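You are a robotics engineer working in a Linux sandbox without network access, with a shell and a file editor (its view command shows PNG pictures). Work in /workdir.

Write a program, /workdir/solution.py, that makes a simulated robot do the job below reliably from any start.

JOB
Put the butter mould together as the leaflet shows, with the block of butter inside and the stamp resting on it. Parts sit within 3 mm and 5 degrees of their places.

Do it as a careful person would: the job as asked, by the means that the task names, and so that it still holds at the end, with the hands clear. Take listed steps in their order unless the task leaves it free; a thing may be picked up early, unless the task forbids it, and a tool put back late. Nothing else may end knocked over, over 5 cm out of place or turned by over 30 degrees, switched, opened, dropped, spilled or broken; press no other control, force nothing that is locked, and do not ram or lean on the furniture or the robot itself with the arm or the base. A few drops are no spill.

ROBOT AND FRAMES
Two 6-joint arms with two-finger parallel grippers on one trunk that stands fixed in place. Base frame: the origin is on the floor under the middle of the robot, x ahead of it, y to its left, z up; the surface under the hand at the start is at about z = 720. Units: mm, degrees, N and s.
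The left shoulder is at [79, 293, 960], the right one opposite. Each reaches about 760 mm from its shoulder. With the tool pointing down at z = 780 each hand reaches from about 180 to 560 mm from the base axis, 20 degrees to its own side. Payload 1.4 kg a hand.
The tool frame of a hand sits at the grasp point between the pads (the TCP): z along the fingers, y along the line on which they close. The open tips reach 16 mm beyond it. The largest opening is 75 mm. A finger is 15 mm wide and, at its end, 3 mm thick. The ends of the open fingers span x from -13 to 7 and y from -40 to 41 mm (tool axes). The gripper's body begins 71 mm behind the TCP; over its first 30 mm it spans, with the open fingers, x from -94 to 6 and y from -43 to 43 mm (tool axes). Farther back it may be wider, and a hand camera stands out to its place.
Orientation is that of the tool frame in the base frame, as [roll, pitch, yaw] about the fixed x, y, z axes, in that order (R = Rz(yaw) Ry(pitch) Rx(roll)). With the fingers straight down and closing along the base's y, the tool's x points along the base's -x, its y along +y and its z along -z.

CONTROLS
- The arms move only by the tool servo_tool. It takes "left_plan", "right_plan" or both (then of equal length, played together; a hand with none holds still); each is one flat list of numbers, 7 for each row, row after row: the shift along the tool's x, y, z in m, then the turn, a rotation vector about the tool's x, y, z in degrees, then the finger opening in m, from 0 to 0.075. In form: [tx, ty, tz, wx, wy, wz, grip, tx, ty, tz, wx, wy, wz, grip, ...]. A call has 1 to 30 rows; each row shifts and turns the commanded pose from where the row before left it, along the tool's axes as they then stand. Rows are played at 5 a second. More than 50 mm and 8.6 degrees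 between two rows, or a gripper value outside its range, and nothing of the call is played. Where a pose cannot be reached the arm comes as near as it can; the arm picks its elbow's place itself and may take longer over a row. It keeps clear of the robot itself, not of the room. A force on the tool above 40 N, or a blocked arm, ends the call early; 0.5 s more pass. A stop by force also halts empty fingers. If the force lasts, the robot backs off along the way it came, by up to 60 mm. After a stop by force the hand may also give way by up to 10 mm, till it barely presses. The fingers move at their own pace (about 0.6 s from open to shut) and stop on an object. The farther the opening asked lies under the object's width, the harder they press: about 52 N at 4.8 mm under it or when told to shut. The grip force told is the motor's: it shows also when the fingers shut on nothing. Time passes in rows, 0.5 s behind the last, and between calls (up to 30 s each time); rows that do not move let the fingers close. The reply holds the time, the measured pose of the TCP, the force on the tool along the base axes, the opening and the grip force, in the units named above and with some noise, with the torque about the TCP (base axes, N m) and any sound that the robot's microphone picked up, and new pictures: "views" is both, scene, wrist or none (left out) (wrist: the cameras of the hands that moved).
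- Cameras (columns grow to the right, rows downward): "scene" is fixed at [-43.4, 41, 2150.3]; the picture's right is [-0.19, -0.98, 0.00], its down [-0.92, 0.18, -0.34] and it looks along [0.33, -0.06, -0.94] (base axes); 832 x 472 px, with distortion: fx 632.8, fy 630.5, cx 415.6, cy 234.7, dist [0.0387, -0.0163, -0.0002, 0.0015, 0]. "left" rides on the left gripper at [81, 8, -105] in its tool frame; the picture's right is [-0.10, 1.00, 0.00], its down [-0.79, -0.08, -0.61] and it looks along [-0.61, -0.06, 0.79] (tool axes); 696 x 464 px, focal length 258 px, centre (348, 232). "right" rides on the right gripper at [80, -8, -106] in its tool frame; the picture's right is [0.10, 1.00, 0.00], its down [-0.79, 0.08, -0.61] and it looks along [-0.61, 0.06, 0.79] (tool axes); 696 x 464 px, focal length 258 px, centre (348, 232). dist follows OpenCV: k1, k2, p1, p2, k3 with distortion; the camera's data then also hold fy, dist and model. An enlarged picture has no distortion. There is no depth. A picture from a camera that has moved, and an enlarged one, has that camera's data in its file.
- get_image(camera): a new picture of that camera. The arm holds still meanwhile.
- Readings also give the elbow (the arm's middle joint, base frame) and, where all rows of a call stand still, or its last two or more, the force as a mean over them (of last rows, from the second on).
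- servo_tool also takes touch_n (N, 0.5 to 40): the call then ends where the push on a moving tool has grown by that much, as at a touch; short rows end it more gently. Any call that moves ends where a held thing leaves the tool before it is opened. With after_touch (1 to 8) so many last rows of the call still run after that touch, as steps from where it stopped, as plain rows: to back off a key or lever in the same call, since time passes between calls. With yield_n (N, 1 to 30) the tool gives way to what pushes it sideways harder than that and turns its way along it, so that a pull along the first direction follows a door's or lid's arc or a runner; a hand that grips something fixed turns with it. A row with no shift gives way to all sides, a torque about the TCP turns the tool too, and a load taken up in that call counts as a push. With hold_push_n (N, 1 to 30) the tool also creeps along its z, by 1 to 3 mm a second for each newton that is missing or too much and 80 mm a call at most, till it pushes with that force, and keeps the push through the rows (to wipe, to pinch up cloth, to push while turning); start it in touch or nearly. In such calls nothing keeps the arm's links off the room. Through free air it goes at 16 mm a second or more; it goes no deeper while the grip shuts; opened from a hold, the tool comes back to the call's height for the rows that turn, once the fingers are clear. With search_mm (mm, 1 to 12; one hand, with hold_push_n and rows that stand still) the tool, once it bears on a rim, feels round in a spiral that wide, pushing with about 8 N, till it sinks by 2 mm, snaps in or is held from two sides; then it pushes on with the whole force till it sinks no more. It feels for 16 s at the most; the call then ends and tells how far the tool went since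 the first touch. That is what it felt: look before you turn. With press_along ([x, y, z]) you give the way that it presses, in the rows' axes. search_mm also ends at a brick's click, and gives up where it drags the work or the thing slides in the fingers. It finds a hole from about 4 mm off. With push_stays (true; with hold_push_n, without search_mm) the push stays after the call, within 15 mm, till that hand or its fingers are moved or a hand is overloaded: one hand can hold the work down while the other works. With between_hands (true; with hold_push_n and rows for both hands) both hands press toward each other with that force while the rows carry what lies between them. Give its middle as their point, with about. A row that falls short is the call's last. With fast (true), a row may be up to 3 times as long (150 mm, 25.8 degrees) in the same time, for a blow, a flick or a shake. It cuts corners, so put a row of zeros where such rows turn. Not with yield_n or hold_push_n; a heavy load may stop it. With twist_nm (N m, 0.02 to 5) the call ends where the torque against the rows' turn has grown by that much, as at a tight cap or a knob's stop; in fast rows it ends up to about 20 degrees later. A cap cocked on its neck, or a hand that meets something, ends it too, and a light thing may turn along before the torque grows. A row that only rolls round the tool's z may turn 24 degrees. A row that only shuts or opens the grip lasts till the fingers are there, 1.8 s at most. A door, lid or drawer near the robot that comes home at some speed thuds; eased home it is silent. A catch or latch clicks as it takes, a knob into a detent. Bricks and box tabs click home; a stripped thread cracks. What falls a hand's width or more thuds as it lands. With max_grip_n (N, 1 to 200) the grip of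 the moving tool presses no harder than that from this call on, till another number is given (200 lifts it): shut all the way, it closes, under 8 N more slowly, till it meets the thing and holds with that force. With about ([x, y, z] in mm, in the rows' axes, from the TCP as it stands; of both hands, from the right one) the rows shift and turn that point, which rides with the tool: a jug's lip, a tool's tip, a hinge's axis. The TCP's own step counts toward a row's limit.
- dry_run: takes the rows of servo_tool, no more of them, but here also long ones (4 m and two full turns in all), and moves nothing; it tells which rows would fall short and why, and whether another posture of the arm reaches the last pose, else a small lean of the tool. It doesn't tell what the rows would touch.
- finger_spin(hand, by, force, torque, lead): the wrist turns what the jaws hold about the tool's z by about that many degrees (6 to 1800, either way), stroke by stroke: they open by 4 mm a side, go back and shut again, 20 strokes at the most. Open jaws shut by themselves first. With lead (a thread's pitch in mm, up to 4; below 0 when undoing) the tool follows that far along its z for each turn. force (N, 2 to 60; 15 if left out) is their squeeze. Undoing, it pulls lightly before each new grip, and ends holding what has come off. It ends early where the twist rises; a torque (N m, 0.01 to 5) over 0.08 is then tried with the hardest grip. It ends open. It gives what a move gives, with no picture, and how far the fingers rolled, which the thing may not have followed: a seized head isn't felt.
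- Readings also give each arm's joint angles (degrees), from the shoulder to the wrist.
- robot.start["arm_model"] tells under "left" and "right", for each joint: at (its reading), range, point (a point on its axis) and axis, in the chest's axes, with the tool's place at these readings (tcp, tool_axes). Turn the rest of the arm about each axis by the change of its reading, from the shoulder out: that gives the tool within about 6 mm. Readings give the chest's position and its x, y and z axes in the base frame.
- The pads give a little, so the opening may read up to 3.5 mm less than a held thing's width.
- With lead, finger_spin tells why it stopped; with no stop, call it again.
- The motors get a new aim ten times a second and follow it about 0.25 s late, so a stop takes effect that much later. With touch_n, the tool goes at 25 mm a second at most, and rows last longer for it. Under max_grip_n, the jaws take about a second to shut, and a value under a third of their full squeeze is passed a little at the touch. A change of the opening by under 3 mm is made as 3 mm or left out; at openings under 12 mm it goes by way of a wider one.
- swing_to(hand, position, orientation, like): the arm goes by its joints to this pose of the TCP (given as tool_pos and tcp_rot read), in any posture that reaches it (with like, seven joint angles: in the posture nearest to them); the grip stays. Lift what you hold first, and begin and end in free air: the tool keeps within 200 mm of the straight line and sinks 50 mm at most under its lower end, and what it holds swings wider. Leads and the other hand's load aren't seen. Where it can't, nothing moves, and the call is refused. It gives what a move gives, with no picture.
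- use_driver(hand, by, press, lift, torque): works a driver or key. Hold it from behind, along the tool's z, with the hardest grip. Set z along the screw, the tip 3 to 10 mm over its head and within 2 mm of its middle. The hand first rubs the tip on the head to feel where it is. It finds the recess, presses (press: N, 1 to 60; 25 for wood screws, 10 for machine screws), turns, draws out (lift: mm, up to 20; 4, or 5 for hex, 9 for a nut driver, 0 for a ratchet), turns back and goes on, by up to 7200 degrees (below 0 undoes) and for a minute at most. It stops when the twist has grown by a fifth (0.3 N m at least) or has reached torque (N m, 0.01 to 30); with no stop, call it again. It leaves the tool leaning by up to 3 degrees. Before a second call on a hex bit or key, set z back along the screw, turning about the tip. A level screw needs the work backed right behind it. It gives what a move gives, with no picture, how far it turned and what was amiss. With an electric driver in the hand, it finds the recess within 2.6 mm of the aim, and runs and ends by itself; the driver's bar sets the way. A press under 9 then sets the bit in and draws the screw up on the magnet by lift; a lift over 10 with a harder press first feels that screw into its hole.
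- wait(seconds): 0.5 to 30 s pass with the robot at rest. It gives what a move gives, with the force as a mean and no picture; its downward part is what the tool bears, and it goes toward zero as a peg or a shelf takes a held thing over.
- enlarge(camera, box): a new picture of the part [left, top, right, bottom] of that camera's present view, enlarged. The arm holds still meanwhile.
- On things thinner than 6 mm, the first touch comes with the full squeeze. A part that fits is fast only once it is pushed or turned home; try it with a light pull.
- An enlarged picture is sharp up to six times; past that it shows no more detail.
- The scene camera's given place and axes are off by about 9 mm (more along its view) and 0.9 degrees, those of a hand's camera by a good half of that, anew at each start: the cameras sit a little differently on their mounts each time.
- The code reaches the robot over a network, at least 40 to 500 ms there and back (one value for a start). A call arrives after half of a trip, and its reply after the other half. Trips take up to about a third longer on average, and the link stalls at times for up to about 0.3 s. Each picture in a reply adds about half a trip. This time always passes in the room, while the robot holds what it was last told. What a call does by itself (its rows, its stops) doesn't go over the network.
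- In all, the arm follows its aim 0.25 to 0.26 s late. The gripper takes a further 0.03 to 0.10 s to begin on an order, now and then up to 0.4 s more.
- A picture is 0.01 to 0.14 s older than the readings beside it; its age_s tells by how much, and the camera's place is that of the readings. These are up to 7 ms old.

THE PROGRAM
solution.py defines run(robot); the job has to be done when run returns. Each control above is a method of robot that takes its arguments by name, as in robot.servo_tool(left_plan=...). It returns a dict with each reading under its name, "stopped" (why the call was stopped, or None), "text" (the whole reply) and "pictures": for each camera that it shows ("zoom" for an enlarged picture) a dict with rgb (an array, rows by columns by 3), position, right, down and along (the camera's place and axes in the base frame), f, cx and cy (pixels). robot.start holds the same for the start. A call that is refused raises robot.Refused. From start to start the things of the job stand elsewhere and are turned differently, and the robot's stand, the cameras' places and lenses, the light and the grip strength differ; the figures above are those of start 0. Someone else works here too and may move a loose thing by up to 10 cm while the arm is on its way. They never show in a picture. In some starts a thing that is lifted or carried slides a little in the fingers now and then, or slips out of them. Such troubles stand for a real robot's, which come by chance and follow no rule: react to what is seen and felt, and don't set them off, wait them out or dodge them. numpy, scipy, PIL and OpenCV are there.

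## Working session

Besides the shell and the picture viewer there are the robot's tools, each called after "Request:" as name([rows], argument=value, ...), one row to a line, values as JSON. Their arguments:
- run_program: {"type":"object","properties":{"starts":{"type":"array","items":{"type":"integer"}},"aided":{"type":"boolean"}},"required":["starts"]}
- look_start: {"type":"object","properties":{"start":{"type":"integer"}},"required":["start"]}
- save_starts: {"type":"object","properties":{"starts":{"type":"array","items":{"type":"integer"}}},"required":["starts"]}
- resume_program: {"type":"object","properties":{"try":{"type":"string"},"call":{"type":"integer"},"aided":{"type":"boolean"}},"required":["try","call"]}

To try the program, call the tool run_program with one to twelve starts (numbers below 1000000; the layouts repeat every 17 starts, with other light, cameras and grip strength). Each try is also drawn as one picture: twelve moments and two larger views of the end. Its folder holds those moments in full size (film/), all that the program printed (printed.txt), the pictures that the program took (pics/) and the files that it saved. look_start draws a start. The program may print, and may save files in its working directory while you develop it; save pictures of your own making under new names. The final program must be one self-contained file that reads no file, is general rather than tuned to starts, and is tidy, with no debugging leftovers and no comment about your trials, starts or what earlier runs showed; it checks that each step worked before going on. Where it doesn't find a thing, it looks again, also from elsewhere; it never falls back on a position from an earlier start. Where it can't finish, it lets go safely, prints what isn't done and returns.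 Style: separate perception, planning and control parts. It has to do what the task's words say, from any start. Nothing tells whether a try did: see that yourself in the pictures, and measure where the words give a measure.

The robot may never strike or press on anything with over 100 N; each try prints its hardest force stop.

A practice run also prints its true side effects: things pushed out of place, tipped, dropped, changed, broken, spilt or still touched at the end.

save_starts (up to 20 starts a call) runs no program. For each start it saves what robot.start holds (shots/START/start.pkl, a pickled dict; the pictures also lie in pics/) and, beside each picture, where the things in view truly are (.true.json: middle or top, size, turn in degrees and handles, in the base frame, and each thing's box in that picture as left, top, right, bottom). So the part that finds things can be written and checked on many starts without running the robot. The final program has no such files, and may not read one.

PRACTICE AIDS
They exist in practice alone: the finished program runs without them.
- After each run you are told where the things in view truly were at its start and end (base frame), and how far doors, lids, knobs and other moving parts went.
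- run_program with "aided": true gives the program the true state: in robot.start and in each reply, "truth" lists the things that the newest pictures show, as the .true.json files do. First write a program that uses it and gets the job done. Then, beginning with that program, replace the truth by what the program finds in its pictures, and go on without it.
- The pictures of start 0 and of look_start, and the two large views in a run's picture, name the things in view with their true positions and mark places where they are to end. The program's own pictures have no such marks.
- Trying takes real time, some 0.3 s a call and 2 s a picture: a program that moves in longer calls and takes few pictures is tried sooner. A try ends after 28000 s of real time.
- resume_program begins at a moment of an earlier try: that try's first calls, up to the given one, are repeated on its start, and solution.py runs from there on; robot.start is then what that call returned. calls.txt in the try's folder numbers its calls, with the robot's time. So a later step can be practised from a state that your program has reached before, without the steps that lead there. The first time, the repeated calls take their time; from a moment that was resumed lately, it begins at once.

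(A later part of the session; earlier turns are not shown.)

```bash
cd /workdir; cat src/70_arm.py src/80_skills.py
```

```text
# ----------------------------------------------------------------------------
# Control
# ----------------------------------------------------------------------------

class Drag:
    """How far an arm's joints rest from their aims: each droops, and trails by its friction. Both are learnt."""

    USUAL_FRICTION = np.array([0.32, 1.55, 0.9, 0.8, 0.7, 0.7])
    SCATTER = np.array([0.08, 0.15, 0.25, 0.3, 0.12, 0.12])
    SAG = np.array([0.1, 0.25, 0.3, 0.7, 0.7, 0.4])

    def __init__(self):
        self.state = np.c_[np.zeros(6), self.USUAL_FRICTION]
        self.covariance = np.c_[self.SAG, 0.25 * self.USUAL_FRICTION][:, None] ** 2 * np.eye(2)

    @staticmethod
    def _terms(joints, direction):
        """What droop and friction count for; the shoulder's friction grows as the arm leans out."""
        load = np.array([1, 0.75 + 0.65 * math.sin(math.radians(joints[1])), 1, 1, 1, 1])
        return np.c_[np.ones(6), direction * load]

    def aim(self, joints, direction=0):
        """The aims that bring the joints to some angles, if they get there moving in these directions."""
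        return joints + (self.state * self._terms(joints, direction)).sum(axis=1)

    def doubt(self, amount):
        """Allows for a change of posture or load."""
        self.covariance += (amount * np.c_[self.SAG, 0.1 * self.USUAL_FRICTION])[:, None] ** 2 * np.eye(2)

    def learn(self, joints, direction, aim, roughness):
        """Takes in where the joints came to rest for some aims; direction 0 tells nothing."""
        terms = self._terms(joints, direction) * (direction != 0)[:, None]
        shared = (self.covariance @ terms[..., None])[..., 0]
        gain = shared / ((terms * shared).sum(axis=1) + (roughness * self.SCATTER) ** 2)[:, None]
        self.state = self.state + gain * np.clip(aim - self.aim(joints, direction), -2, 2)[:, None]
        self.covariance = self.covariance - gain[..., None] * shared[:, None]


class Arm:
    """Drives one arm by its joints, leading each by as much as it drags."""

    LEAST_STEP = np.array([0.06, 0.12, 0.15, 0.15, 0.12, 0.15])

    def __init__(self, robot, side):
        self.robot, self.side, self.linkage, self.drag = robot, side, Linkage(side), Drag()
        self.read(robot.start)
        self.aim, self.direction, self.adrift, self.opening = self.joints.copy(), np.zeros(6), True, FULL_OPENING

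    def read(self, reply):
        """Takes the readings of a reply; the tool's pose sharpens the rounded joint angles."""
        joints = np.delete(reply[f"{self.side}_joint angles"], 2)
        rotation = Rotation.from_euler("xyz", reply[f"{self.side}_tcp_rot"], degrees=True).as_matrix()
        miss = to_twist(inverse(self.linkage.forward(joints)) @ pose(rotation, reply[f"{self.side}_tool_pos"]))
        weights = np.array([0.3, 0.3, 0.3, 1, 1, 1])
        system = np.vstack([self.linkage.jacobian(joints) * weights[:, None], np.eye(6)])
        self.joints = joints + np.linalg.lstsq(system, np.r_[miss * weights, np.zeros(6)], rcond=None)[0]
        self.width, self.reply = reply[f"{self.side}_grip_width"], reply

    def _steps(self, start, end, speed):
        """Aims from `start` to `end`, a row apart."""
        count = 1
        while True:
            aims = np.linspace(start, end, count + 1)
            tools = self.linkage.forward(aims)
            longest = max(np.linalg.norm(np.diff(tools[:, :3, 3], axis=0), axis=1).max() / speed,
                          np.abs(end - start).max() / count / max(0.2 * speed, 1.0),
                          np.linalg.norm(to_twist(inverse(tools[0]) @ tools[1])[3:]) / 7.5)
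            if longest <= 1:
                return list(aims[1:])
            count = max(count + 1, math.ceil(count * longest))

    def _play(self, aims, **options):
        """Sends the aims as rows; tells whether all of them were played."""
        for first in range(0, len(aims), 30):
            batch = aims[first:first + 30]
            tools = self.linkage.forward([self.aim] + batch)
            rows = [np.r_[to_twist(step) * (1e-3, 1e-3, 1e-3, 1, 1, 1), self.opening * 1e-3]
                    for step in inverse(tools[:-1]) @ tools[1:]]
            self.read(self.robot.servo_tool(**{f"{self.side}_plan": np.ravel(rows).tolist()}, **options))
            self.aim = batch[-1]
            if self.reply["stopped"] or any("out of reach" in key for key in self.reply):
                self.aim, self.direction, self.adrift = self.drag.aim(self.joints), np.zeros(6), True
                self.drag.doubt(3)
                return False
        return True

    def follow(self, path, speed=30.0, free=True):
        """Moves through joint targets at `speed` mm a row. A move through free air teaches how the joints drag."""
        aims, here, moved, direction = [self.aim], self.joints, np.zeros(6), self.direction
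        for target in np.clip(path, self.linkage.LOW + 1, self.linkage.HIGH - 1.5):
            moving = np.abs(target - here) > self.LEAST_STEP
            moved = np.where(moving, np.where(moved * (target - here) > 0, moved, 0) + target - here, moved)
            turning, direction = moving & (np.sign(moved) != direction), np.where(moving, np.sign(moved), direction)
            if turning.any():
                aims += self._steps(aims[-1], np.where(turning, self.drag.aim(here, 0.7 * direction), aims[-1]), 45)
            still = np.clip(aims[-1], self.drag.aim(here, -1), self.drag.aim(here, 1))
            aims += self._steps(aims[-1], np.where(moving, self.drag.aim(target, direction), still), speed)
            here = np.where(moving, target, here)
        self.drag.doubt(0.08 + 0.02 * np.abs(here - self.joints).max())
        start, self.direction, done = self.joints, direction, self._play(aims[1:] + aims[-1:])
        if done and free:
            stirred, short = direction * (self.joints - start) > 0.05, direction * (here - self.joints) > 0
            telling = (np.abs(moved) > 2 * self.LEAST_STEP) & (stirred | short)
            self.drag.learn(self.joints, direction * telling, self.aim, 1 + (speed / 15) ** 2)
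        return done

    def relax(self):
        """Stops pushing against whatever the tool bears on."""
        self.direction = np.zeros(6)
        return self._play(self._steps(self.aim, self.drag.aim(self.joints), 6))

    def anchor(self):
        """Sends the aim as an absolute pose; at the start and after a stop the robot's own may differ from it."""
        tool = self.linkage.forward(self.aim)
        angles = Rotation.from_matrix(tool[:3, :3]).as_euler("xyz", degrees=True)
        self.read(self.robot.swing_to(hand=self.side, position=tool[:3, 3].tolist(), orientation=angles.tolist(),
                                      like=np.insert(self.aim, 2, 0).tolist()))
        self.adrift, self.direction, self.drag = False, np.zeros(6), Drag()

    def grip(self, opening, force):
        """Sets the fingers, and waits until they have come to rest."""
        self.opening = opening
        self.drag.doubt(0.7)
        for _ in range(4):
            before = self.width
            self._play([self.aim] * 3, max_grip_n=force)
            if abs(self.width - opening) < 1.5 or abs(self.width - before) < 1.0:
                return
class Mishap(Exception):
    """A step did not go as planned."""


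class Surprise(Mishap):
    """A step was given up because things are not as its plan took them to be."""


class Skills:
    """What the hands can do, each step with its check."""

    ATTEMPTS = 5        # to get a part into its seat with one hold
    STRONG = 200.0      # no limit on the grip

    def __init__(self, robot):
        self.arms = {side: Arm(robot, side) for side in ("left", "right")}
        self.world = World(robot, self.arms)
        self.router, self.planner, self.held_width = Router(self.world), Planner(self.world), 0.0

    # Moving

    def _follow(self, side, path, speed=30.0, free=True):
        arm, hand = self.arms[side], self.world.hands[side]
        done = arm.follow(np.array(path) - hand.link.value, speed, free)
        self.world.follow_arm(arm, not free)
        for load in self.world.borne_by(hand):
            if hand.width < 0.6 * self.held_width:
                self.world.lose(load)
                raise Mishap(f"the {load.name} left the fingers")
        if not done:
            raise Mishap(f"the {side} arm was stopped: {arm.reply['stopped'] or 'out of reach'}")

    def travel(self, side, goal):
        path = self.router.route(side, goal)
        if path is None:
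            raise Mishap(f"the {side} arm has no free way")
        self._follow(side, path)

    def _travel_to(self, side, tool):
        self.travel(side, self.router.within_reach(side, tool))

    def park(self, side):
        arm = self.arms[side]
        if np.abs(self.world.hands[side].joints - POST).max() > 8:
            self.travel(side, POST)
        if arm.adrift:
            arm.anchor()
            self.world.follow_arm(arm, False)

    def _glide(self, side, tools, speed=8.0, free=False):
        """Moves the tool on straight lines through some poses."""
        tools, dense = [self.world.hands[side].pose] + list(tools), []
        for start, end in zip(tools, tools[1:]):
            count = 1 + int(np.linalg.norm(end[:3, 3] - start[:3, 3]) / 25)
            dense += [between(start, end, (step + 1) / count) for step in range(count)]
        self._follow(side, self.router.within_reach(side, np.array(dense)), speed, free)

    def _settle(self, side, tool, point, tolerance, free=True):
        """Comes down to a pose from just above, again until a point on the tool is within tolerance."""
        hand, bias = self.world.hands[side], np.zeros(3)
        wanted = apply(hand.linkage.forward(self.router.within_reach(side, tool)), point)
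        for again in range(5):
            path = self.router.within_reach(side, shift(*-bias) @ shift(z=(10, 0)) @ tool)
            if again:
                self._follow(side, path[:1], 5)
            self._follow(side, path, 5, free)
            miss = (apply(hand.pose, point) - wanted) * (1, 1, 0.6 * free)
            if np.linalg.norm(miss) < tolerance:
                return
            bias += 0.0 if free else 0.5 * miss

    def _grip(self, side, opening, force=STRONG):
        self.arms[side].grip(float(opening), force)
        self.world.follow_arm(self.arms[side], False)

    def _open(self, hand, opening, force):
        """Opens the fingers. Where they spread against something, they come off it and go a little higher."""
        for _ in range(3):
            self._grip(hand.name, opening)
            if hand.width > opening - 2:
                return
            self._grip(hand.name, max(hand.width - 3, 0), force)
            self._glide(hand.name, [shift(z=4) @ hand.pose], 5)

    def rise(self, side):
        """Takes a hand, with whatever it holds, straight up from the work."""
        hand = self.world.hands[side]
        if not self.world.borne_by(hand) and hand.width < 6:
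            self._grip(side, 10)
        if hand.pose[2, 3] < TABLE + 160:
            self._glide(side, [shift(z=TABLE + 170 - hand.pose[2, 3]) @ hand.pose])

    # Looking

    def _see(self, side, thing):
        """Brings the belief about a thing up to date; a thing that is not found near its place is lost."""
        world, support = self.world, None
        for camera, factor in ((side, 0), (side, 12), (other(side), 5)):
            world.loosen(thing.root, factor)
            support = world.look(camera, world.family(thing))[thing] or 0
            if support > (world.GOOD_FIT if factor else world.SURE_FIT):
                return
        if not isinstance(thing.parent, Hand):
            world.lose(thing)
        raise Surprise(f"the {thing.name} is not where it was")

    def _see_mould(self, side, part, seat):
        """Looks at a part and the mould with both hands' cameras; gives the part's supports."""
        world, base = self.world, self.world.base
        things = list(dict.fromkeys(world.family(base) + [part]))
        focus = np.vstack([part.corners, apply(base.pose @ seat, part.shape.corners)])
        looks = [world.look(other(side), things, np.vstack([focus, base.corners])), world.look(side, things, focus)]
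        if max(look[base] or 0 for look in looks) < world.GOOD_FIT:
            self._see(side, base)
        return [look[part] for look in looks if look[part] is not None]

    def _see_held(self, side, part, seat, doubt):
        """Looks at a held part and the mould, both of which may have shifted."""
        self.world.loosen(part, doubt)
        self.world.jostle(self.world.base, doubt)
        if max(self._see_mould(side, part, seat), default=0) < self.world.SURE_FIT:
            self._see(side, part)

    def inspect(self):
        """Takes the hands away and makes sure that every part that shows is still in its seat."""
        world = self.world
        for side in world.hands:
            self.park(side)
        world.jostle(world.base, 2)
        self._see("left", world.base)
        looks = [world.look(camera, world.family(world.base)) for camera in world.cameras]
        for part in world.borne_by(world.base):
            if max((look[part] for look in looks if look[part] is not None), default=1) < world.GOOD_FIT:
                world.lose(part)
                raise Mishap(f"the {part.name} is not in its seat")

    # Taking and letting go

    def take(self, carry):
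        """Closes a hand on a thing; a part is then lifted clear."""
        world, thing, side = self.world, carry.thing, carry.side
        hand, planned = world.hands[side], thing.pose

        def tool(share=0.0):
            return hover(thing.pose @ carry.taken, share)

        def see():
            self._see(side, thing)
            if (offset(thing.pose, planned) > (30, 15)).any():
                raise Surprise(f"the {thing.name} lies otherwise than thought")

        self.park(other(side))
        self._grip(side, min(carry.width + thing.kind.play, FULL_OPENING))
        self._travel_to(side, tool(1))
        world.jostle(thing, 3)
        see()
        self._glide(side, [tool(0.5)], 12, free=True)
        see()
        for tolerance in (3.5, 4.5, 6):
            self._settle(side, tool(0.38), PAD, min(2.0, 0.3 * (hand.width - carry.width)))
            self._glide(side, [tool()], 6)
            see()
            found = to_twist(inverse(tool()) @ hand.pose)
            if math.hypot(0.7 * found[0], found[2]) < tolerance:
                break
            self._glide(side, [tool(0.38)], 6)
        else:
            raise Mishap(f"the fingers did not get round the {thing.name}")
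        self._grip(side, 0, thing.kind.force)
        if abs(hand.width - carry.width + 1) > 4:
            self._grip(side, min(carry.width + thing.kind.play, FULL_OPENING))
            raise Mishap(f"the fingers did not close on the {thing.name}")
        self.held_width, bearers = hand.width, {one.root for one in world.touching(thing)}
        world.put(thing, hand, inverse(carry.held @ from_twist(found * (1, 0, 1, 0, 1, 0))), thing.kind.hold, 2)
        if thing.kind.fit:
            self._glide(side, [shift(z=self.planner.lift(thing)) @ hand.pose], 6)
            for bearer in bearers:
                world.jostle(bearer, 2)
            self._see(side, thing)

    def let_go(self, thing, parent=None):
        """Opens the hand that holds a thing and backs it off. The thing is then borne by `parent`, or by the table."""
        world, hand = self.world, thing.parent
        self.arms[hand.name].relax()
        self._open(hand, release_opening(hand.width + 2), thing.kind.force)
        if parent:
            world.put(thing, parent, inverse(parent.pose) @ thing.pose, LEANING, 2)
        else:
            world.put(thing, None, lying_pose(thing.kind, thing.pose), LYING, 4)
        self._glide(hand.name, [shift(z=22) @ hand.pose @ shift(z=-25)])

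    # Putting down

    def deliver(self, carry):
        """Brings a held thing to its seat or place."""
        if carry.seat is not None:
            return self._insert(carry.thing, carry.side, carry.seat)
        thing, side = carry.thing, carry.side
        if thing.kind.fit:
            self._travel_to(side, shift(z=Planner.LIFT + 10) @ carry.place @ inverse(thing.link.value))
            self.world.loosen(thing, 2)
            self.world.look(side, [thing] + self.world.known_near(thing))
            self._glide(side, shift(z=(8, -5)) @ carry.place @ inverse(thing.link.value), 5)
        else:
            self._glide(side, slide_path(thing.pose, carry.place) @ inverse(thing.link.value))
        self.let_go(thing)
        self._see(side, thing)

    def set_down(self, part):
        """Lowers a part onto whatever is under it, and lets it go."""
        hand, depths = part.parent, np.arange(2, 500, 2)
        balls = np.vstack([placed_balls(part.pose, part.shape.balls), hand_balls(hand.pose, hand.width)])
        gaps = clearance(placed_balls(shift(z=-depths), balls), [TABLE_SOLID] + self.world.solids([part]))
        self._glide(hand.name, [shift(z=-depths[np.argmax(gaps < 0)]) @ hand.pose])
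        self.let_go(part)

    def _tool_for(self, part, place):
        """The tool's pose that brings a held part to a place in the base's frame."""
        return self.world.base.pose @ place @ inverse(part.link.value)

    def _height(self, part, seat, pick=max):
        """How far the corners of a part lie above where they would in a seat: at the most, or at the least."""
        return pick(apply(inverse(seat) @ inverse(self.world.base.pose) @ part.pose, part.shape.corners)[:, 2]
                    - part.shape.corners[:, 2])

    def _insert(self, part, side, seat):
        world, fit = self.world, part.kind.fit
        self.park(other(side))
        self._travel_to(side, self._tool_for(part, shift(z=fit.rim + 32) @ seat))
        for attempt in range(self.ATTEMPTS):
            self._see_held(side, part, seat, 2.5)
            ways = self.planner.entries(part, seat)
            if not ways:
                break
            landing, *steps = ways[attempt % len(ways)][1]
            self._land(part, side, seat, landing)
            self._feel_along(part, side, seat, steps)
            if self._push_home(part, side, seat):
                self.let_go(part, world.base)
                return self._check_seated(part, side, seat)
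            self._glide(side, [shift(z=fit.rim + 22 - self._height(part, seat, min)) @ world.hands[side].pose], 6)
        raise Mishap(f"the {part.name} does not go in as it is held")

    def _land(self, part, side, seat, step):
        """Sets a part's leading corner lightly into the gap that it is to enter."""
        for height in (13, 0, 0, 0):
            self._settle(side, self._tool_for(part, shift(z=height) @ step.place), apply(part.link.value, step.point),
                         2.0 if height else 1.0, free=height > 0)
            self._see_held(side, part, seat, 0.3)
            miss = apply(inverse(self.world.base.pose) @ part.pose, step.point) - apply(step.place, step.point)
            if not height and np.linalg.norm(miss * (1, 1, 0.15)) < 1.5:
                return

    def _feel_along(self, part, side, seat, steps):
        """Takes a part through some steps in which it bears on the mould, and then looks where both have got to."""
        linkage, axes, path = part.parent.linkage, self.world.base.pose[:3, :3], []
        for step in steps:
            joints = self.router.within_reach(side, self._tool_for(part, step.place))
            path.append(joints + linkage.give(joints, apply(part.link.value, step.point), axes @ step.force))
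        self._follow(side, path, 5, free=False)
        self._see_held(side, part, seat, 2.0)

    def _push_home(self, part, side, seat):
        """Lowers a part that has entered the mould, rocking it where it sticks; tells whether it got there."""
        fit, last = part.kind.fit, self.planner.release_height(part, seat)
        height, stalls, stuck = self._height(part, seat), 0, False
        while height > 1.1 * last + 2.5:
            if height > fit.rim - 3.5 or stalls > 2:
                return False
            self._feel_along(part, side, seat, lowering_steps(fit, seat, height, last, stuck))
            before, height = height, self._height(part, seat)
            stuck = height > before - 3
            stalls += stuck
        return True

    def _check_seated(self, part, side, seat):
        """Makes sure that a released part lies in its seat; otherwise notes where it does lie."""
        world, released = self.world, shift(z=-part.kind.fit.drop) @ part.link.value
        world.jostle(world.base, 1.5)
        world.put_in_seat(part, seat)
        if np.mean(self._see_mould(side, part, seat) or 0) > world.SURE_FIT:
            return
        world.put(part, world.base, released, LEANING, 3)
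        seen = max(self._see_mould(side, part, seat), default=0) > world.GOOD_FIT
        if seen and is_seated(part.link.value, seat):
            return world.put_in_seat(part, seat)
        if not seen:
            world.lose(part)
        raise Mishap(f"the {part.name} is not in its seat")
```

```bash
cd /workdir; cat src/90_job.py; cat dev/harness.py dev/drops.py dev/t_fallen.py
```

```text
# ----------------------------------------------------------------------------
# The job
# ----------------------------------------------------------------------------

class Job:
    """Works through the leaflet's steps, and starts anew from what it sees when one goes wrong."""

    MOST_CARRIES, MOST_REPEATS = 50, 5

    def __init__(self, robot):
        self.robot, self.skills, self.mishaps = robot, Skills(robot), collections.Counter()
        self.world, self.planner = self.skills.world, self.skills.planner
        self.uncalibrated = [side for side in self.world.hands if not self.world.calibrate(self.world.cameras[side])]
        self.unsettled, self.tries, self.troubles = True, 0, (Mishap, robot.Refused, np.linalg.LinAlgError)

    def run(self):
        for _ in range(self.MOST_CARRIES):
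            try:
                if not self._advance():
                    break
            except self.troubles as mishap:
                print(f"Trouble: {mishap}")
                self.unsettled, stage = True, (str(mishap), len(self.world.loose_parts()))
                self.mishaps[stage] += 1
                if self.mishaps[stage] > self.MOST_REPEATS:
                    break
        self._withdraw()
        self._report()

    def _advance(self):
        """Makes the next carry; tells whether there was one to make."""
        if self.unsettled:
            self._step_back()
        self._locate()
        held = self.world.held()
        self.tries = self.tries + 1 if held else 0
        carry = self.planner.onward(held, may_seat=self.tries < 2) if held else self.planner.next_carry()
        if carry is None:
            self.skills.inspect()
            return False
        if not np.isfinite(carry.cost):
            raise Mishap("no hand has a way to make the next step")
        if not held:
            try:
                self.skills.take(carry)
            except Mishap as mishap:
                if not isinstance(mishap, Surprise):
                    self.planner.discourage(carry)
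                raise
        self.skills.deliver(carry)
        return True

    def _step_back(self):
        """Frees the hands from whatever they were doing; a part stays in the fingers."""
        held = self.world.held()
        if held and not held.kind.fit:
            self.skills.let_go(held)
        for side in self.world.hands:
            self.skills.rise(side)
        for side, arm in self.skills.arms.items():
            if arm.adrift:
                self.skills.park(side)
        self.unsettled = False

    def _missing(self):
        return [thing for thing in self.world.lost() if thing is self.world.base or thing.kind.fit or self.world.borne_by(thing)]

    def _locate(self):
        """Finds what is lost: from the posts, and then from one lookout after another."""
        world, skills = self.world, self.skills
        if not self._missing():
            return
        for side in world.hands:
            skills.park(side)
        self.uncalibrated = [side for side in self.uncalibrated if not world.calibrate(world.whole_view(side))]
        world.survey()
        for posture, side in itertools.product(LOOKOUTS, world.hands):
            if self._missing():
                skills.park(other(side))
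                skills.travel(side, posture)
                world.survey()
        world.note_ground()
        if self._missing():
            raise Mishap(f"the {self._missing()[0].name} is nowhere to be seen")

    def _withdraw(self):
        """Puts down what is still held and takes both hands clear."""
        for last_try in (False, False, True, True):
            try:
                self._step_back()
                held = self.world.held()
                carry = held and self.planner.onward(held, may_seat=False)
                if carry and np.isfinite(carry.cost) and not last_try:
                    self.skills.deliver(carry)
                elif held:
                    self.skills.set_down(held)
                for side in self.world.hands:
                    self.skills.park(side)
                return
            except self.troubles as mishap:
                print(f"Trouble: {mishap}")

    def _report(self):
        undone = [part.name for part in self.world.loose_parts()]
        print("Not in place: " + ", ".join(undone) if undone else "The mould is put together.")


def run(robot):
    Job(robot).run()
import pickle,time,os,traceback
np.set_printoptions(precision=1,suppress=True,linewidth=200)
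LOG=open('log.txt','w',buffering=1); COUNT=[0]; CALLS=[0]; STATE={'t':0,'truth':{}}
def log(*a): print('[%d %.0fs]'%(CALLS[0],STATE['t']),*a,file=LOG)
NAMES={'base':'butter mould base','side board':'grooved side board','end board':'dark end board','hoop':'mould hoop','butter':'block of cold butter','stamp':'butter stamp','slab':'butter slab','long rack':'long board rack','short rack':'short board rack'}
SHORT={'base':'B','side board':'S','end board':'E','hoop':'H','butter':'Bu','stamp':'St','slab':'Sl','long rack':'LR','short rack':'SR','leaflet':'Lf'}
class Spy:
    def __init__(s,r): s._r=r; s.start=r.start; s.Refused=r.Refused
    def __getattr__(s,n):
        f=getattr(s._r,n)
        def g(**k):
            if CALLS[0]>=globals().get('MAXCALLS',700): raise Enough()
            CALLS[0]+=1; out=f(**k); STATE['t']=out.get('time_s',STATE['t'])
            if out.get('truth'): new={t['name'] for t in out['truth']}; STATE['truth']=list(out['truth'])+[t for t in STATE['truth'] if t['name'] not in new]
            if out.get('stopped') or any('out of reach' in x for x in out): log('STOP',n,out.get('stopped'),[(x,out[x]) for x in out if 'reach' in x])
            snd=[(x,out[x]) for x in out if 'sound' in x or 'heard' in x or 'micro' in x]
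            if snd: log('SOUND',snd)
            return out
        return g
def truth_error(w,th):
    T=[t for t in STATE['truth'] if t['name']==NAMES.get(th.name)]; B=[t for t in STATE['truth'] if t['name']==NAMES['base']]
    if not T: return ''
    mid=lambda x:apply(x.pose,(x.shape.corners.min(0)+x.shape.corners.max(0))/2)
    c=mid(th); t=min(T,key=lambda t:np.linalg.norm(c-t['centre'])); e=c-t['centre']
    if B and th is not w.base and not w.base.lost and np.linalg.norm(c-mid(w.base))<170: return '<%.0f,%.0f,%.0f>'%tuple(e-(mid(w.base)-B[0]['centre']))
    return '(%.0f,%.0f,%.0f)'%tuple(e)
def overlay(world,view,bodies,text):
    im=np.clip(view.image,0,255).astype(np.uint8)[...,::-1].copy(); bodies=[b for b in bodies if not b.root.lost]
    if bodies:
        for u in EdgeSamples(world.belief,view,bodies,world.occluders(view.camera)).pixel: cv2.circle(im,tuple(np.int32(u*16)),12,(255,255,0),-1,cv2.LINE_AA,4)
    cv2.rectangle(im,(0,0),(8*len(text),18),(0,0,0),-1); cv2.putText(im,text,(4,14),0,0.45,(255,255,255),1)
    cv2.imwrite('ov_%03d.jpg'%COUNT[0],im,[cv2.IMWRITE_JPEG_QUALITY,80])
def wrap(cls,name,before=None,after=None):
    f=getattr(cls,name)
    def g(self,*a,**k):
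        if before: before(self,*a,**k)
        try: r=f(self,*a,**k)
        except Mishap as e:
            if not getattr(e,'logged',0): e.logged=1; log('MISHAP',e,'in',name)
            raise
        if after: after(self,r,*a,**k)
        return r
    setattr(cls,name,g)
import io,zlib,base64
def known_objects():
    table={}
    for n,v in list(globals().items()):
        if isinstance(v,type) and v.__module__==World.__module__ or n in('Carry','Holds'): table['c:'+n]=v
        if isinstance(v,Kind):
            table['k:'+v.name]=v; table['s:'+v.name]=v.shape
            if v.fit:
                for i,seat in enumerate(v.fit.seats):
                    for j,p in enumerate(seat): table['p:%s:%d:%d'%(v.name,i,j)]=p
    return table
def dumps(obj,keep=None):
    ids={id(v):k for k,v in known_objects().items()}
    class P(pickle.Pickler):
        def persistent_id(s,o):
            if isinstance(o,Spy): return 'robot'
            if isinstance(o,np.ndarray) and o.ndim==3 and o.size>200000:
                return ('img',cv2.imencode('.png',np.clip(o+.5,0,255).astype(np.uint8))[1].tobytes()) if any(o is k for k in (keep if isinstance(keep,list) else [keep])) else 'none'
            return ids.get(id(o))
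    b=io.BytesIO(); P(b,4).dump(obj); return zlib.compress(b.getvalue(),1)
def loads(data,robot=None):
    table=dict(known_objects(),robot=robot,none=None)
    class U(pickle.Unpickler):
        def persistent_load(s,k): return cv2.imdecode(np.frombuffer(k[1],np.uint8),1).astype(np.float32) if isinstance(k,tuple) else table[k]
    return U(io.BytesIO(zlib.decompress(data))).load()
DUMPS=[0]
def before_fit(self,view,bodies): STATE['before']=self.belief.save()
def after_fit(self,sup,view,bodies):
    if globals().get('DUMPALL') or DUMPS[0]<30 and any(v is not None and v<0.68 and (b.seat is None or v<0.5) for b,v in sup.items()):
        DUMPS[0]+=1; now=self.belief.save(); self.belief.restore(STATE['before'])
        open('fit_%03d.pkl'%(COUNT[0]+1),'wb').write(dumps((self,view,bodies,STATE['truth']),view.image)); self.belief.restore(now)
    COUNT[0]+=1; s=' '.join('%s=%s'%(SHORT[b.name],'-' if v is None else '%.2f'%v) for b,v in sup.items())
    overlay(self,view,bodies,f'{COUNT[0]} {view.camera} {s}')
    log('   look',COUNT[0],view.camera[0],s,' '.join(SHORT[b.name]+truth_error(self,b) for b in (bodies[:1]+bodies[1:][-1:]) if truth_error(self,b)))
wrap(World,'fit',before=before_fit,after=after_fit)
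wrap(World,'find',after=lambda s,r,th,*a:log(' find',th.name,r,th.pose[:3,3] if r else '','%.0f tilt %.0f'%(heading(th.pose),tilt(th.pose)) if r else '',truth_error(s,th) if r else ''))
def after_survey(self,pics):
    for p in pics: COUNT[0]+=1; overlay(self,p.view,self.known(),f'{COUNT[0]} survey {p.view.camera}')
    log(' survey',COUNT[0],'lost',[t.name for t in self.lost()])
wrap(World,'survey',after=after_survey)
wrap(World,'_check_grooves',before=lambda s,v,b:STATE.update(votes=b.groove_votes,ev=groove_evidence(v,b.pose,s.occluders(v.camera,[b]))),after=lambda s,r,v,b:b.seat is None and log('     grooves',v.camera[0],s.things.index(b),'%.1f %+.1f'%(STATE['votes'],STATE['ev'])))
wrap(World,'calibrate',after=lambda s,r,v:log('calibrate',v.camera,r))
def show(c):
    if c is None or c.thing is None: return str(c and 'NO WAY')
    return '%s %s cost %.1f %s %s'%(c.thing.name,c.side,c.cost,'' if c.taken is None else to_twist(c.taken@DOWN),'SEAT %s'%c.seat[:2,3] if c.seat is not None else 'TABLE %s %s'%(c.place[:2,3],offset(c.place,c.thing.pose)))
wrap(Planner,'next_carry',after=lambda s,r:log('=== PLAN',show(r)))
wrap(Planner,'onward',after=lambda s,r,*a,**k:log('=== ONWARD',show(r)))
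wrap(Skills,'take',after=lambda s,r,c:log(' taken, width',s.held_width,'in hand',to_twist(c.held@c.thing.link.value)))
def rel(s,r,side,part,seat): log('  REL',to_twist(inverse(seat)@inverse(s.world.base.pose)@part.pose),'base',s.world.base.pose[:2,3],'%.1f'%heading(s.world.base.pose))
wrap(Skills,'_see_mould',after=rel)
for n in ('_land','_feel_along','let_go','_check_seated','rise','deliver'): wrap(Skills,n,before=lambda s,*a,n=n,**k:log(' >',n))
wrap(Skills,'_push_home',after=lambda s,r,*a:log(' > push_home',r))
wrap(Skills,'_check_seated',after=lambda s,r,p,*a:log(' SEATED',p.name))
wrap(Skills,'travel'); wrap(Job,'_advance',before=lambda s:open('state_%03d.pkl'%CALLS[0],'wb').write(dumps((s,CALLS[0],COUNT[0]))))
MOVES=[]
def before_follow(s,path,speed=30.0,free=True,**k): MOVES.append(dict(side=s.side,path=np.array(path),speed=speed,free=free,q0=s.joints.copy(),aim0=s.aim.copy(),droop=s.drag.state.T.ravel().copy(),dir0=s.direction.copy()))
def after_follow(s,r,*a,**k): MOVES[-1].update(call=CALLS[0],q=s.joints.copy(),aim=s.aim.copy(),dir=s.direction.copy(),done=r,force=s.reply[s.side+'_contact_force'],torque=s.reply[s.side+'_ft_torque'],width=s.width,by=[f.name for f in traceback.extract_stack() if f.name not in('g','_follow','after_follow')][-2:])
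wrap(Arm,'follow',before=before_follow,after=after_follow)
def before_find(self,thing,pictures,*a):
    STATE['trials']=[]
    if thing.handled and len(pictures)>1 and STATE.setdefault('finds',0)<14:
        STATE['finds']+=1; open('find_%03d.pkl'%CALLS[0],'wb').write(dumps((self,thing,[p.view for p in pictures],STATE['truth']),[p.view.image for p in pictures]))
wrap(World,'find',before=before_find,after=lambda s,r,th,*a:th.handled and log('     ratings',' '.join(STATE['trials'])))
wrap(World,'_try_place',after=lambda s,r,th,src,pl,fr,p:STATE['trials'].append('%s%s%.0f'%('T' if fr[3]==2 else '',src.view.camera[0],100*r)))
class Enough(BaseException): pass
_run=run
def run(robot):
    t=time.time()
    try:
        if 'RESUME' in globals():
            job,CALLS[0],COUNT[0]=loads(base64.b64decode(RESUME),Spy(robot)); job.run()
        else: _run(Spy(robot))
    except Enough: print('ENOUGH')
    except Exception: log(traceback.format_exc()); print('CRASH',traceback.format_exc()[-600:])
    pickle.dump(MOVES,open('moves.pkl','wb')); log('END real %.0f s cpu %.0f s'%(time.time()-t,time.process_time()))
# Practice only: opens the fingers during some carries, to exercise the recovery.
DROP={'rng':None,'done':set(),'arm':False}
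def before_travel(s,side,goal):
    part=s.world.held()
    if DROP['rng'] is None: DROP['rng']=np.random.default_rng(int(abs(s.world.robot.start['pictures']['scene']['position'][0])*10)+globals().get('DROPSEED',0))
    if part is not None and part.kind.fit and part.parent.name==side and id(part) not in DROP['done']:
        DROP['done'].add(id(part))
        if DROP['rng'].random()<DROPS.get(part.name,0): DROP['arm']=True
wrap(Skills,'travel',before=before_travel)
_play=Arm._play
def play(s,aims,**k):
    if not DROP['arm'] or len(aims)<8: return _play(s,aims,**k)
    DROP['arm']=False; n=int(DROP['rng'].integers(4,len(aims))); log('TEST DROP at row',n,'of',len(aims))
    _play(s,aims[:n]); s.opening=min(s.width+9,75); _play(s,(aims[n:n+2]+aims[-1:])[:2]); s.opening=0; _play(s,[s.aim]*8)
    return True
Arm._play=play
from offline import *
rng=np.random.default_rng(int(sys.argv[1]))
def describe(c):
    if c.thing is None: return 'NO WAY'
    s='%s%s %.0f'%('' if c.thing.kind.fit else c.thing.name,c.side[0],c.cost)
    return s+(' SEAT' if c.place is None else '(%s)'%'xyz'[np.abs(c.place[2,:3]).argmax()])
for n in map(int,sys.argv[1:]):
    R,arms,w,cal=parked(n); w.survey(); w.note_ground(); P=Planner(w); Planner._base_slide=lambda s:None
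    for part in w.loose_parts():
        kind=part.kind; seat=kind.fit.seats[w.open_seats(kind)[0]][0]
        if len(w.open_seats(kind))==1:
          for trial in range(2):
            rests=kind.rests[1:3] or kind.rests
            places=P._places_round(shift(450,150 if kind in STEPS[:2] else -200),(60,80,180),400)@rests[rng.integers(len(rests))]
            pl=P._free_places(part,places)
            if not len(pl): continue
            w.put(part,None,pl[0],LYING); o=[]; t=time.time()
            if kind.reversible and part.pose[:3,2]@(-0.5,0,1)<0: w.turn_over(part,'y',180)
            for _ in range(6):
                c=P.next_carry(); o.append(describe(c))
                if c.place is None: break
                w.put(part,None,c.place,LYING)
            print(n,kind.name,pl[0][:2,3].round(),'%.0f'%heading(pl[0]),' > '.join(o),'%.0fs'%(time.time()-t),flush=True)
        w.put_in_seat(part,seat)
```

```bash
cd /workdir; cat src/40_world.py
```

```text
class JointLink(Link):
    """An arm. Its value is how far the true joint angles lie from the readings."""

    def __init__(self, linkage, reading):
        super().__init__(np.zeros(6))
        self.linkage, self.reading = linkage, reading

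    def matrix(self):
        return self.linkage.forward(self.reading + self.value)

    def basis(self):
        return self.linkage.jacobian(self.reading + self.value)

    def moved(self, value, change):
        return value + change


class Hand(Body):
    """What is believed about one arm and its fingers."""

    def __init__(self, side, link):
        super().__init__(side, None, link)
        self.linkage, self.width = link.linkage, FULL_OPENING

    @property
    def joints(self):
        return self.link.reading + self.link.value

    def solids(self, with_camera=True):
        *links, _, tool = self.linkage.frames(self.joints)
        gripper = finger_boxes(self.width) + HAND_BODY + (HAND_CAMERA if with_camera else [])
        return [(frame, link[None]) for frame, link in zip(links, ARM_LINKS)] + [(tool, np.array(gripper))]


# How freely a thing can shift (mm) and turn (degrees) where it is.
LYING = np.array([1, 1, 0.05, 0.02, 0.02, 0.6])
LEANING = np.array([1, 1, 1, 1.5, 1.5, 1])
TUMBLED = np.array([1, 1, 1, 2, 2, 2])
RACKED = np.array([1.5, 0.6, 0.15, 0.8, 0.15, 0.4])


class Thing(Body):
    """A thing of the job. Its parent is the hand, rack or base that bears it; None for the table."""

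    def __init__(self, kind, link):
        super().__init__(kind.name, kind.shape, link)
        self.kind, self.freedom, self.seat, self.groove_votes = kind, LYING, None, 0.0
        self.lost, self.handled = True, False

    @property
    def root(self):
        return self.parent if isinstance(self.parent, Thing) else self

    @property
    def solid(self):
        return self.pose, self.shape.solid

    @property
    def corners(self):
        return apply(self.pose, self.shape.corners)

    @property
    def pivot(self):
        """The axes, in its own frame, to which its freedom refers."""
        if isinstance(self.parent, Hand):
            return inverse(self.link.value) @ shift(*PAD)
        return np.eye(4) if self.parent else pose(self.link.value[:3, :3].T)


def lying_pose(kind, place):
    """The pose on the table into which a thing sinks from a pose just over it."""
    rest = max(kind.rests, key=lambda rest: (place @ inverse(rest))[2, 2])
    level = place @ inverse(rest)
    return shift(level[0, 3], level[1, 3], TABLE) @ turn("z", heading(level)) @ rest


def is_seated(place, seat):
    return (offset(place, seat) < (3, 4)).all()


def grounded(shape, place):
    """A pose over the origin with the same rotation, and the shape's lowest corner at height 0."""
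    rotation = pose(place[:3, :3])
    return shift(z=-apply(rotation, shape.corners)[:, 2].min()) @ rotation


def camera_pose(picture):
    left, _, right = np.linalg.svd(np.array([picture["right"], picture["down"], picture["along"]], float).T)
    return pose(left @ right, picture["position"])


class World:
    """Where the things, the hands and the cameras are believed to be."""

    JOINT_ERROR = np.array([0.8, 1.2, 1.5, 2.2, 2.2, 2.2])
    GOOD_FIT, SURE_FIT, CLEAR_FIT, PLAIN_FIT = 0.5, 0.68, 0.75, 0.82
    FINEST_PIXEL = 0.28

    def __init__(self, robot, arms):
        self.robot, self.belief, self.rng = robot, Belief(), np.random.default_rng(0)
        pictures = robot.start["pictures"]
        chains = {"scene": [self.belief.add(Link(camera_pose(pictures["scene"])), (8, 8, 16, 1, 1, 1))]}
        self.hands, self.things, self.ground = {}, [], np.zeros((0, 3))
        for side, arm in arms.items():
            link = self.belief.add(JointLink(arm.linkage, arm.joints), self.JOINT_ERROR)
            mount = Link(inverse(link.matrix()) @ camera_pose(pictures[side]))
            self.hands[side], chains[side] = Hand(side, link), [link, self.belief.add(mount, (4, 4, 7, 0.4, 0.4, 0.4))]
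        self.cameras = {name: View(name, pictures[name], chain) for name, chain in chains.items()}
        for kind in (BASE, LONG_RACK, SHORT_RACK, HOOP, LEAFLET, BUTTER, STAMP, SLAB):
            thing = self._add(kind)
            if kind in RACKS:
                board, spacing = RACKS[kind]
                for sign in (1, -1):
                    self.put(self._add(board), thing, shift(0, sign * spacing, RACK_FLOOR), RACKED, 1.5)
        self.base = self.all(BASE)[0]

    # What is where

    def _add(self, kind):
        self.things.append(Thing(kind, self.belief.add(Link(np.eye(4)), np.zeros(6))))
        return self.things[-1]

    def all(self, kind):
        return [thing for thing in self.things if thing.kind is kind]

    def known(self):
        return [thing for thing in self.things if not thing.root.lost]

    def lost(self):
        return [thing for thing in self.things if thing.lost]

    def borne_by(self, body):
        return [thing for thing in self.things if thing.parent is body]

    def held(self):
        return next((thing for thing in self.things if isinstance(thing.parent, Hand)), None)

    def known_near(self, thing):
        """The other things that can show in a close picture of one."""
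        return [one for one in self.known() if one is not thing and np.linalg.norm((one.pose - thing.pose)[:3, 3]) < 180]

    def touching(self, thing):
        balls = placed_balls(thing.pose, thing.shape.balls)
        return [one for one in self.known() if one is not thing and clearance(balls, [one.solid]) < 6]

    def family(self, thing):
        """A thing with what it stands in, and whatever else stands in that."""
        return [thing.root] + self.borne_by(thing.root)

    def loose_parts(self):
        """The parts that are not in their seats, in the order of the steps."""
        return [part for kind in STEPS for part in self.all(kind) if part.seat is None]

    def open_seats(self, kind):
        taken = [part.seat for part in self.all(kind)]
        return [index for index, seat in enumerate(kind.fit.seats) if not any(a is b for a in seat for b in taken)]

    def solids(self, without=()):
        return [thing.solid for thing in self.known() if thing not in without]

    def occluders(self, camera, without=()):
        return self.solids(without) + [solid for side, hand in self.hands.items() for solid in hand.solids(side != camera)]

    def put(self, thing, parent, place, freedom, doubt=1.0):
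        """Notes that a thing now lies at about `place` in its parent's frame."""
        thing.parent, thing.freedom, thing.lost, thing.seat = parent, np.asarray(freedom), False, None
        thing.shape, thing.handled = thing.kind.shape, thing.handled or bool(thing.kind.fit) and isinstance(parent, Hand)
        if thing.kind.soft and isinstance(parent, Hand):
            thing.shape = thing.shape.squeezed(np.abs(place[1, :3]).argmax(), parent.width)
        self.belief.reset(thing.link, place)
        self.loosen(thing, doubt)

    def put_in_seat(self, part, seat):
        self.put(part, self.base, seat, part.kind.fit.slack)
        part.seat = seat

    def _note_if_seated(self, thing):
        """Allows for a part that has fallen, or was left, in a seat."""
        for index in self.open_seats(thing.kind) if thing.handled and not self.base.lost else ():
            for seat in thing.kind.fit.seats[index]:
                if is_seated(inverse(self.base.pose) @ thing.pose, seat):
                    self.put_in_seat(thing, seat)

    def turn_over(self, thing, axis, degrees):
        """Turns a thing's model about its middle; all that is known of its place is kept."""
        self.belief.attach(thing.link, thing.shape.turned(axis, degrees))
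        self.loosen(thing, 1)

    def lose(self, thing):
        thing.parent, thing.lost, thing.seat = None, True, None
        for member in self.family(thing):
            member.groove_votes = 0.0

    def loosen(self, thing, factor):
        self.belief.loosen(thing.link, factor * thing.freedom, thing.pivot)

    def jostle(self, thing, factor):
        """Allows for a thing having been pushed about, along with what is seated in it."""
        self.loosen(thing.root, factor)
        for member in self.borne_by(thing.root):
            if member.seat is None:
                self.loosen(member, 0.5)
            else:
                self.put_in_seat(member, member.seat)

    def follow_arm(self, arm, strained):
        """Takes an arm's new readings; the joints' errors change with its posture and its load."""
        hand = self.hands[arm.side]
        travel = np.abs(arm.joints - hand.link.reading)
        if travel.max() > 0.15:
            share = 0.1 + 0.1 * strained + 0.004 * (travel + travel.max())
            self.belief.loosen(hand.link, self.JOINT_ERROR * np.minimum(share, 0.6))
        hand.link.reading, hand.width = arm.joints, arm.width

    def note_ground(self):
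        """Remembers where things have stood: between those places the table is known to be."""
        corners = np.vstack([self.ground] + [thing.corners for thing in self.known() if thing.parent is None])
        self.ground = corners[corners[:, 2] < TABLE + 15]

    # Pictures

    def whole_view(self, camera):
        return View(camera, self.robot.get_image(camera=camera)["pictures"][camera], self.cameras[camera].chain)

    def close_view(self, camera, points, margin):
        """A new view, enlarged on some points with `margin` mm round them; None if they are out of sight."""
        whole = self.cameras[camera]
        seen = apply(inverse(whole.pose), points)
        pixels, pixel_size = whole.pixels(seen), max(np.median(seen[:, 2]), 50) / whole.focal[0]
        pad = 4 + margin / pixel_size
        low, high = np.maximum(pixels.min(axis=0) - pad, 0), np.minimum(pixels.max(axis=0) + pad, whole.size)
        if (high - low).min() < 8 or seen[:, 2].max() < 50:
            return None
        size = np.maximum(high - low, whole.size * np.clip(self.FINEST_PIXEL / pixel_size, 1 / 6, 1))
        low = np.clip((low + high - size) / 2, 0, whole.size - size)
        reply = self.robot.enlarge(camera=camera, box=[int(edge) for edge in np.r_[low, low + size]])
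        return View(camera, reply["pictures"]["zoom"], whole.chain)

    def calibrate(self, view):
        """Finds how a hand's camera sits on its mount, from the fingers that it sees."""
        hand, prior = self.hands[view.camera], self.belief.save()
        fingers = Body("fingers", FingerOutline(hand.width), hand.link)
        (share, _), = fit_edges(self.belief, view, [fingers], list, self.rng)
        if share < self.SURE_FIT:
            self.belief.restore(prior)
        self.belief.loosen(view.chain[1], (0.3, 0.3, 0.4, 0.1, 0.1, 0.1))
        return share >= self.SURE_FIT

    def _fit_once(self, view, things):
        supports, prior = {}, self.belief.save()
        while things:
            results = fit_edges(self.belief, view, things, lambda: self.occluders(view.camera), self.rng)
            supports.update({thing: share if count >= 15 else None for thing, (share, count) in zip(things, results)})
            good = [thing for thing in things if supports[thing] is None or supports[thing] >= self.GOOD_FIT]
            if len(good) == len(things):
                break
            self.belief.restore(prior)
            things = good
        return supports

    def fit(self, view, things):
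        """Fits things to a view. Gives each one's support, or None where too little of it is in sight.

        Things that fit badly get a second chance with more freedom.
        """
        self.belief.loosen(view.chain[-1], (0.05, 0.05, 0.05, 0.02, 0.02, 0.02))
        prior = self.belief.save()
        supports = self._fit_once(view, things)
        doubtful = [thing for thing in things if supports[thing] is not None and supports[thing] < self.SURE_FIT]
        if doubtful:
            first = self.belief.save()
            self.belief.restore(prior)
            for thing in doubtful:
                self.loosen(thing, 5)
            if view.camera in self.hands:
                self.belief.loosen(view.chain[0], 0.3 * self.JOINT_ERROR)
            second = self._fit_once(view, things)
            gains = {thing: (second[thing] or 0) - support for thing, support in supports.items() if support is not None}
            if sum(gains.values()) > 0.15 and any((second[thing] or 0) > self.SURE_FIT for thing in doubtful):
                return second
            self.belief.restore(first)
        return supports

    def _view_of(self, camera, things, focus=None):
        """A close view of some things, or of some points among them, as wide as the doubt about their places needs."""
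        doubt = max(self.belief.spread(thing.chain, self.cameras[camera].chain)[:3].max() for thing in things)
        focus = np.vstack([thing.corners for thing in things]) if focus is None else focus
        return self.close_view(camera, focus, 8 + 2 * doubt)

    def look(self, camera, things, focus=None):
        """Takes a close picture of some things and brings the belief up to date with it."""
        view = self._view_of(camera, things, focus)
        if view is None:
            return dict.fromkeys(things)
        supports = self.fit(view, things)
        for thing in things:
            if thing.kind is SIDE_BOARD and thing is not self.held() and (supports[thing] or 0) > self.GOOD_FIT:
                self._check_grooves(view, thing)
        return supports

    def _check_grooves(self, view, board):
        """Turns a side board's model round if the pictures, taken together, show the grooves on its other face."""
        board.groove_votes += groove_evidence(view, board.pose, self.occluders(view.camera, [board]))
        if board.groove_votes < -2:
            board.groove_votes *= -1
            self.turn_over(board, "z", 180)
            board.seat = None

    # Searching

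    def colour_views(self, cameras):
        return [ColourMaps(self.whole_view(camera), self.occluders(camera)) for camera in cameras]

    def _template(self, thing, rest):
        return Template([(thing.kind, rest)] + [(one.kind, one.link.value) for one in self.borne_by(thing)], self.rng)

    def _standing_places(self, thing, pictures):
        rest = thing.kind.rests[0]
        template, ranked = self._template(thing, rest), []
        for colours in pictures:
            colours.discount(self.occluders(colours.view.camera))
            ranked += [(score, (colours, place @ rest)) for score, place in template.likely_places(colours, self.rng)]
        return [candidate for score, candidate in sorted(ranked, key=lambda pair: -pair[0]) if score > 0.5]

    def _tumbled_places(self, part, pictures):
        layers = [([TABLE_SOLID], TABLE_TOP)] + [([one.solid], one.kind.material) for one in self.known() if one is not part]
        silhouettes = [Silhouette(colours, layers + [(self.occluders(colours.view.camera, self.things), WHITE)])
                       for colours in pictures]
        return tumbled_places(part.kind, silhouettes, self.rng)

    def _candidates(self, thing, pictures):
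        """What the colours suggest for a lost thing: the picture, a pose, and the thing's freedom there."""
        if not thing.handled:
            for source, place in distinct(self._standing_places(thing, pictures), thing.shape)[:6]:
                yield source, place, LEANING if thing.kind in (BUTTER, LEAFLET) else LYING
        if thing.kind.fit and len(pictures) > 1:
            for source, place in distinct(self._tumbled_places(thing, pictures), thing.shape)[:8]:
                yield source, place, TUMBLED

    def _rating(self, thing, colours, supports):
        """How well the edges and the colours of a picture bear out a thing on the table; None if it is out of sight."""
        family, rest = self.family(thing), grounded(thing.shape, thing.pose)
        shares = [supports[member] for member in family if supports[member] is not None]
        match = self._template(thing, rest).match(colours, thing.pose @ inverse(rest), [member.solid for member in family],
                                                  self.occluders(colours.view.camera, family))
        return math.sqrt(np.mean(shares) * match) if shares and match is not None else None

    def _try_place(self, thing, source, place, freedom, pictures):
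        """Fits a thing to all pictures, beginning at a place that one of them suggests; rates the outcome."""
        family, ratings = self.family(thing), []
        self.put(thing, None, place, freedom, 5)
        self.belief.loosen(thing.link, (80, 80, 0, 0, 0, 4), thing.pivot)
        self.belief.sighted(thing.chain, source.view.chain, 5 + np.ptp(thing.shape.corners) / 60)
        for colours in sorted(pictures, key=lambda picture: picture is not source):
            prior = self.belief.save()
            rating = self._rating(thing, colours, self._fit_once(colours.view, family))
            ratings += [] if rating is None else [rating]
            if not ratings or ratings[0] < self.GOOD_FIT:
                return 0.0
            if colours is not source and (rating or 0) < self.SURE_FIT:
                self.belief.restore(prior)
        room = clearance(placed_balls(thing.pose, thing.shape.balls), self.solids(family))
        return (sum(ratings) + 0.5 * self.SURE_FIT) / (len(ratings) + 0.5) if room > -6 else 0.0

    def _confirm(self, thing, cameras):
        """Rates a find on close pictures; these also tell it from the poses that look the same from afar."""
        family, found, trials = self.family(thing), self.belief.save(), []
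        views = list(filter(None, (self._view_of(camera, family) for camera in cameras)))
        for twin in (None, *thing.kind.twins):
            if twin:
                self.belief.restore(found)
                self.turn_over(thing, *twin)
            supports = [share for share in (self.fit(view, family)[thing] for view in views) if share is not None]
            upright = abs(thing.pose[2, 2]) * (0.03 if thing.handled else 0.4)
            trials.append((np.mean(sorted(supports)[-2:] or 0), upright, self.belief.save()))
        support, _, state = max(trials, key=lambda trial: trial[0] + trial[1])
        self.belief.restore(state)
        if thing.kind.reversible and thing.pose[:3, 2] @ (-0.5, 0, 1) < 0:
            self.turn_over(thing, "y", 180)
        return support

    def find(self, thing, pictures, least=SURE_FIT):
        """Looks for a lost thing in pictures of one moment."""
        prior, trials = self.belief.save(), []
        for source, place, freedom in self._candidates(thing, pictures):
            rating = self._try_place(thing, source, place, freedom, pictures)
            trials.append((rating, source, freedom, self.belief.save()))
            self.belief.restore(prior)
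            if rating > self.PLAIN_FIT:
                break
        least, least_close = (self.GOOD_FIT, self.CLEAR_FIT) if thing.handled else (least, self.GOOD_FIT)
        for rating, source, thing.freedom, state in sorted(trials, key=lambda trial: -trial[0])[:2]:
            self.belief.restore(state)
            cameras = [colours.view.camera for colours in pictures if thing.kind.fit or colours is source]
            if rating > least and self._confirm(thing, cameras) > least_close:
                self._note_if_seated(thing)
                return True
        self.belief.restore(prior)
        self.lose(thing)
        return False

    def _line_up(self, colours):
        """Fits a picture to the known things and rates them. If they don't fit, what was learnt of the arm is dropped."""
        view, known = colours.view, self.known()
        for last_try in (view.camera not in self.hands, True):
            prior, supports = self.belief.save(), self.fit(view, known)
            ratings = {thing: self._rating(thing, colours, supports) for thing in known if thing.parent is None}
            ratings = {thing: rating for thing, rating in ratings.items() if rating is not None}
            if ratings and np.percentile(list(ratings.values()), 75) > self.CLEAR_FIT:
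                return ratings
            self.belief.restore(prior)
            if last_try or not ratings:
                return {}
            self.belief.reset(view.chain[0], np.zeros(6))
            self.belief.loosen(view.chain[0], self.JOINT_ERROR)

    def survey(self):
        """Checks the known things and finds what it can. The scene camera's plain finds line the other cameras up."""
        pictures = self.colour_views(self.cameras)
        for thing in self.lost():
            if thing.kind in (BASE, HOOP, *RACKS):
                self.find(thing, pictures[:1], self.CLEAR_FIT)
        ratings = [self._line_up(colours) for colours in pictures]
        for thing in self.known():
            if max((each[thing] for each in ratings if thing in each), default=1) < self.GOOD_FIT:
                self.lose(thing)
        for thing in self.lost():
            self.find(thing, pictures)
        return pictures
```

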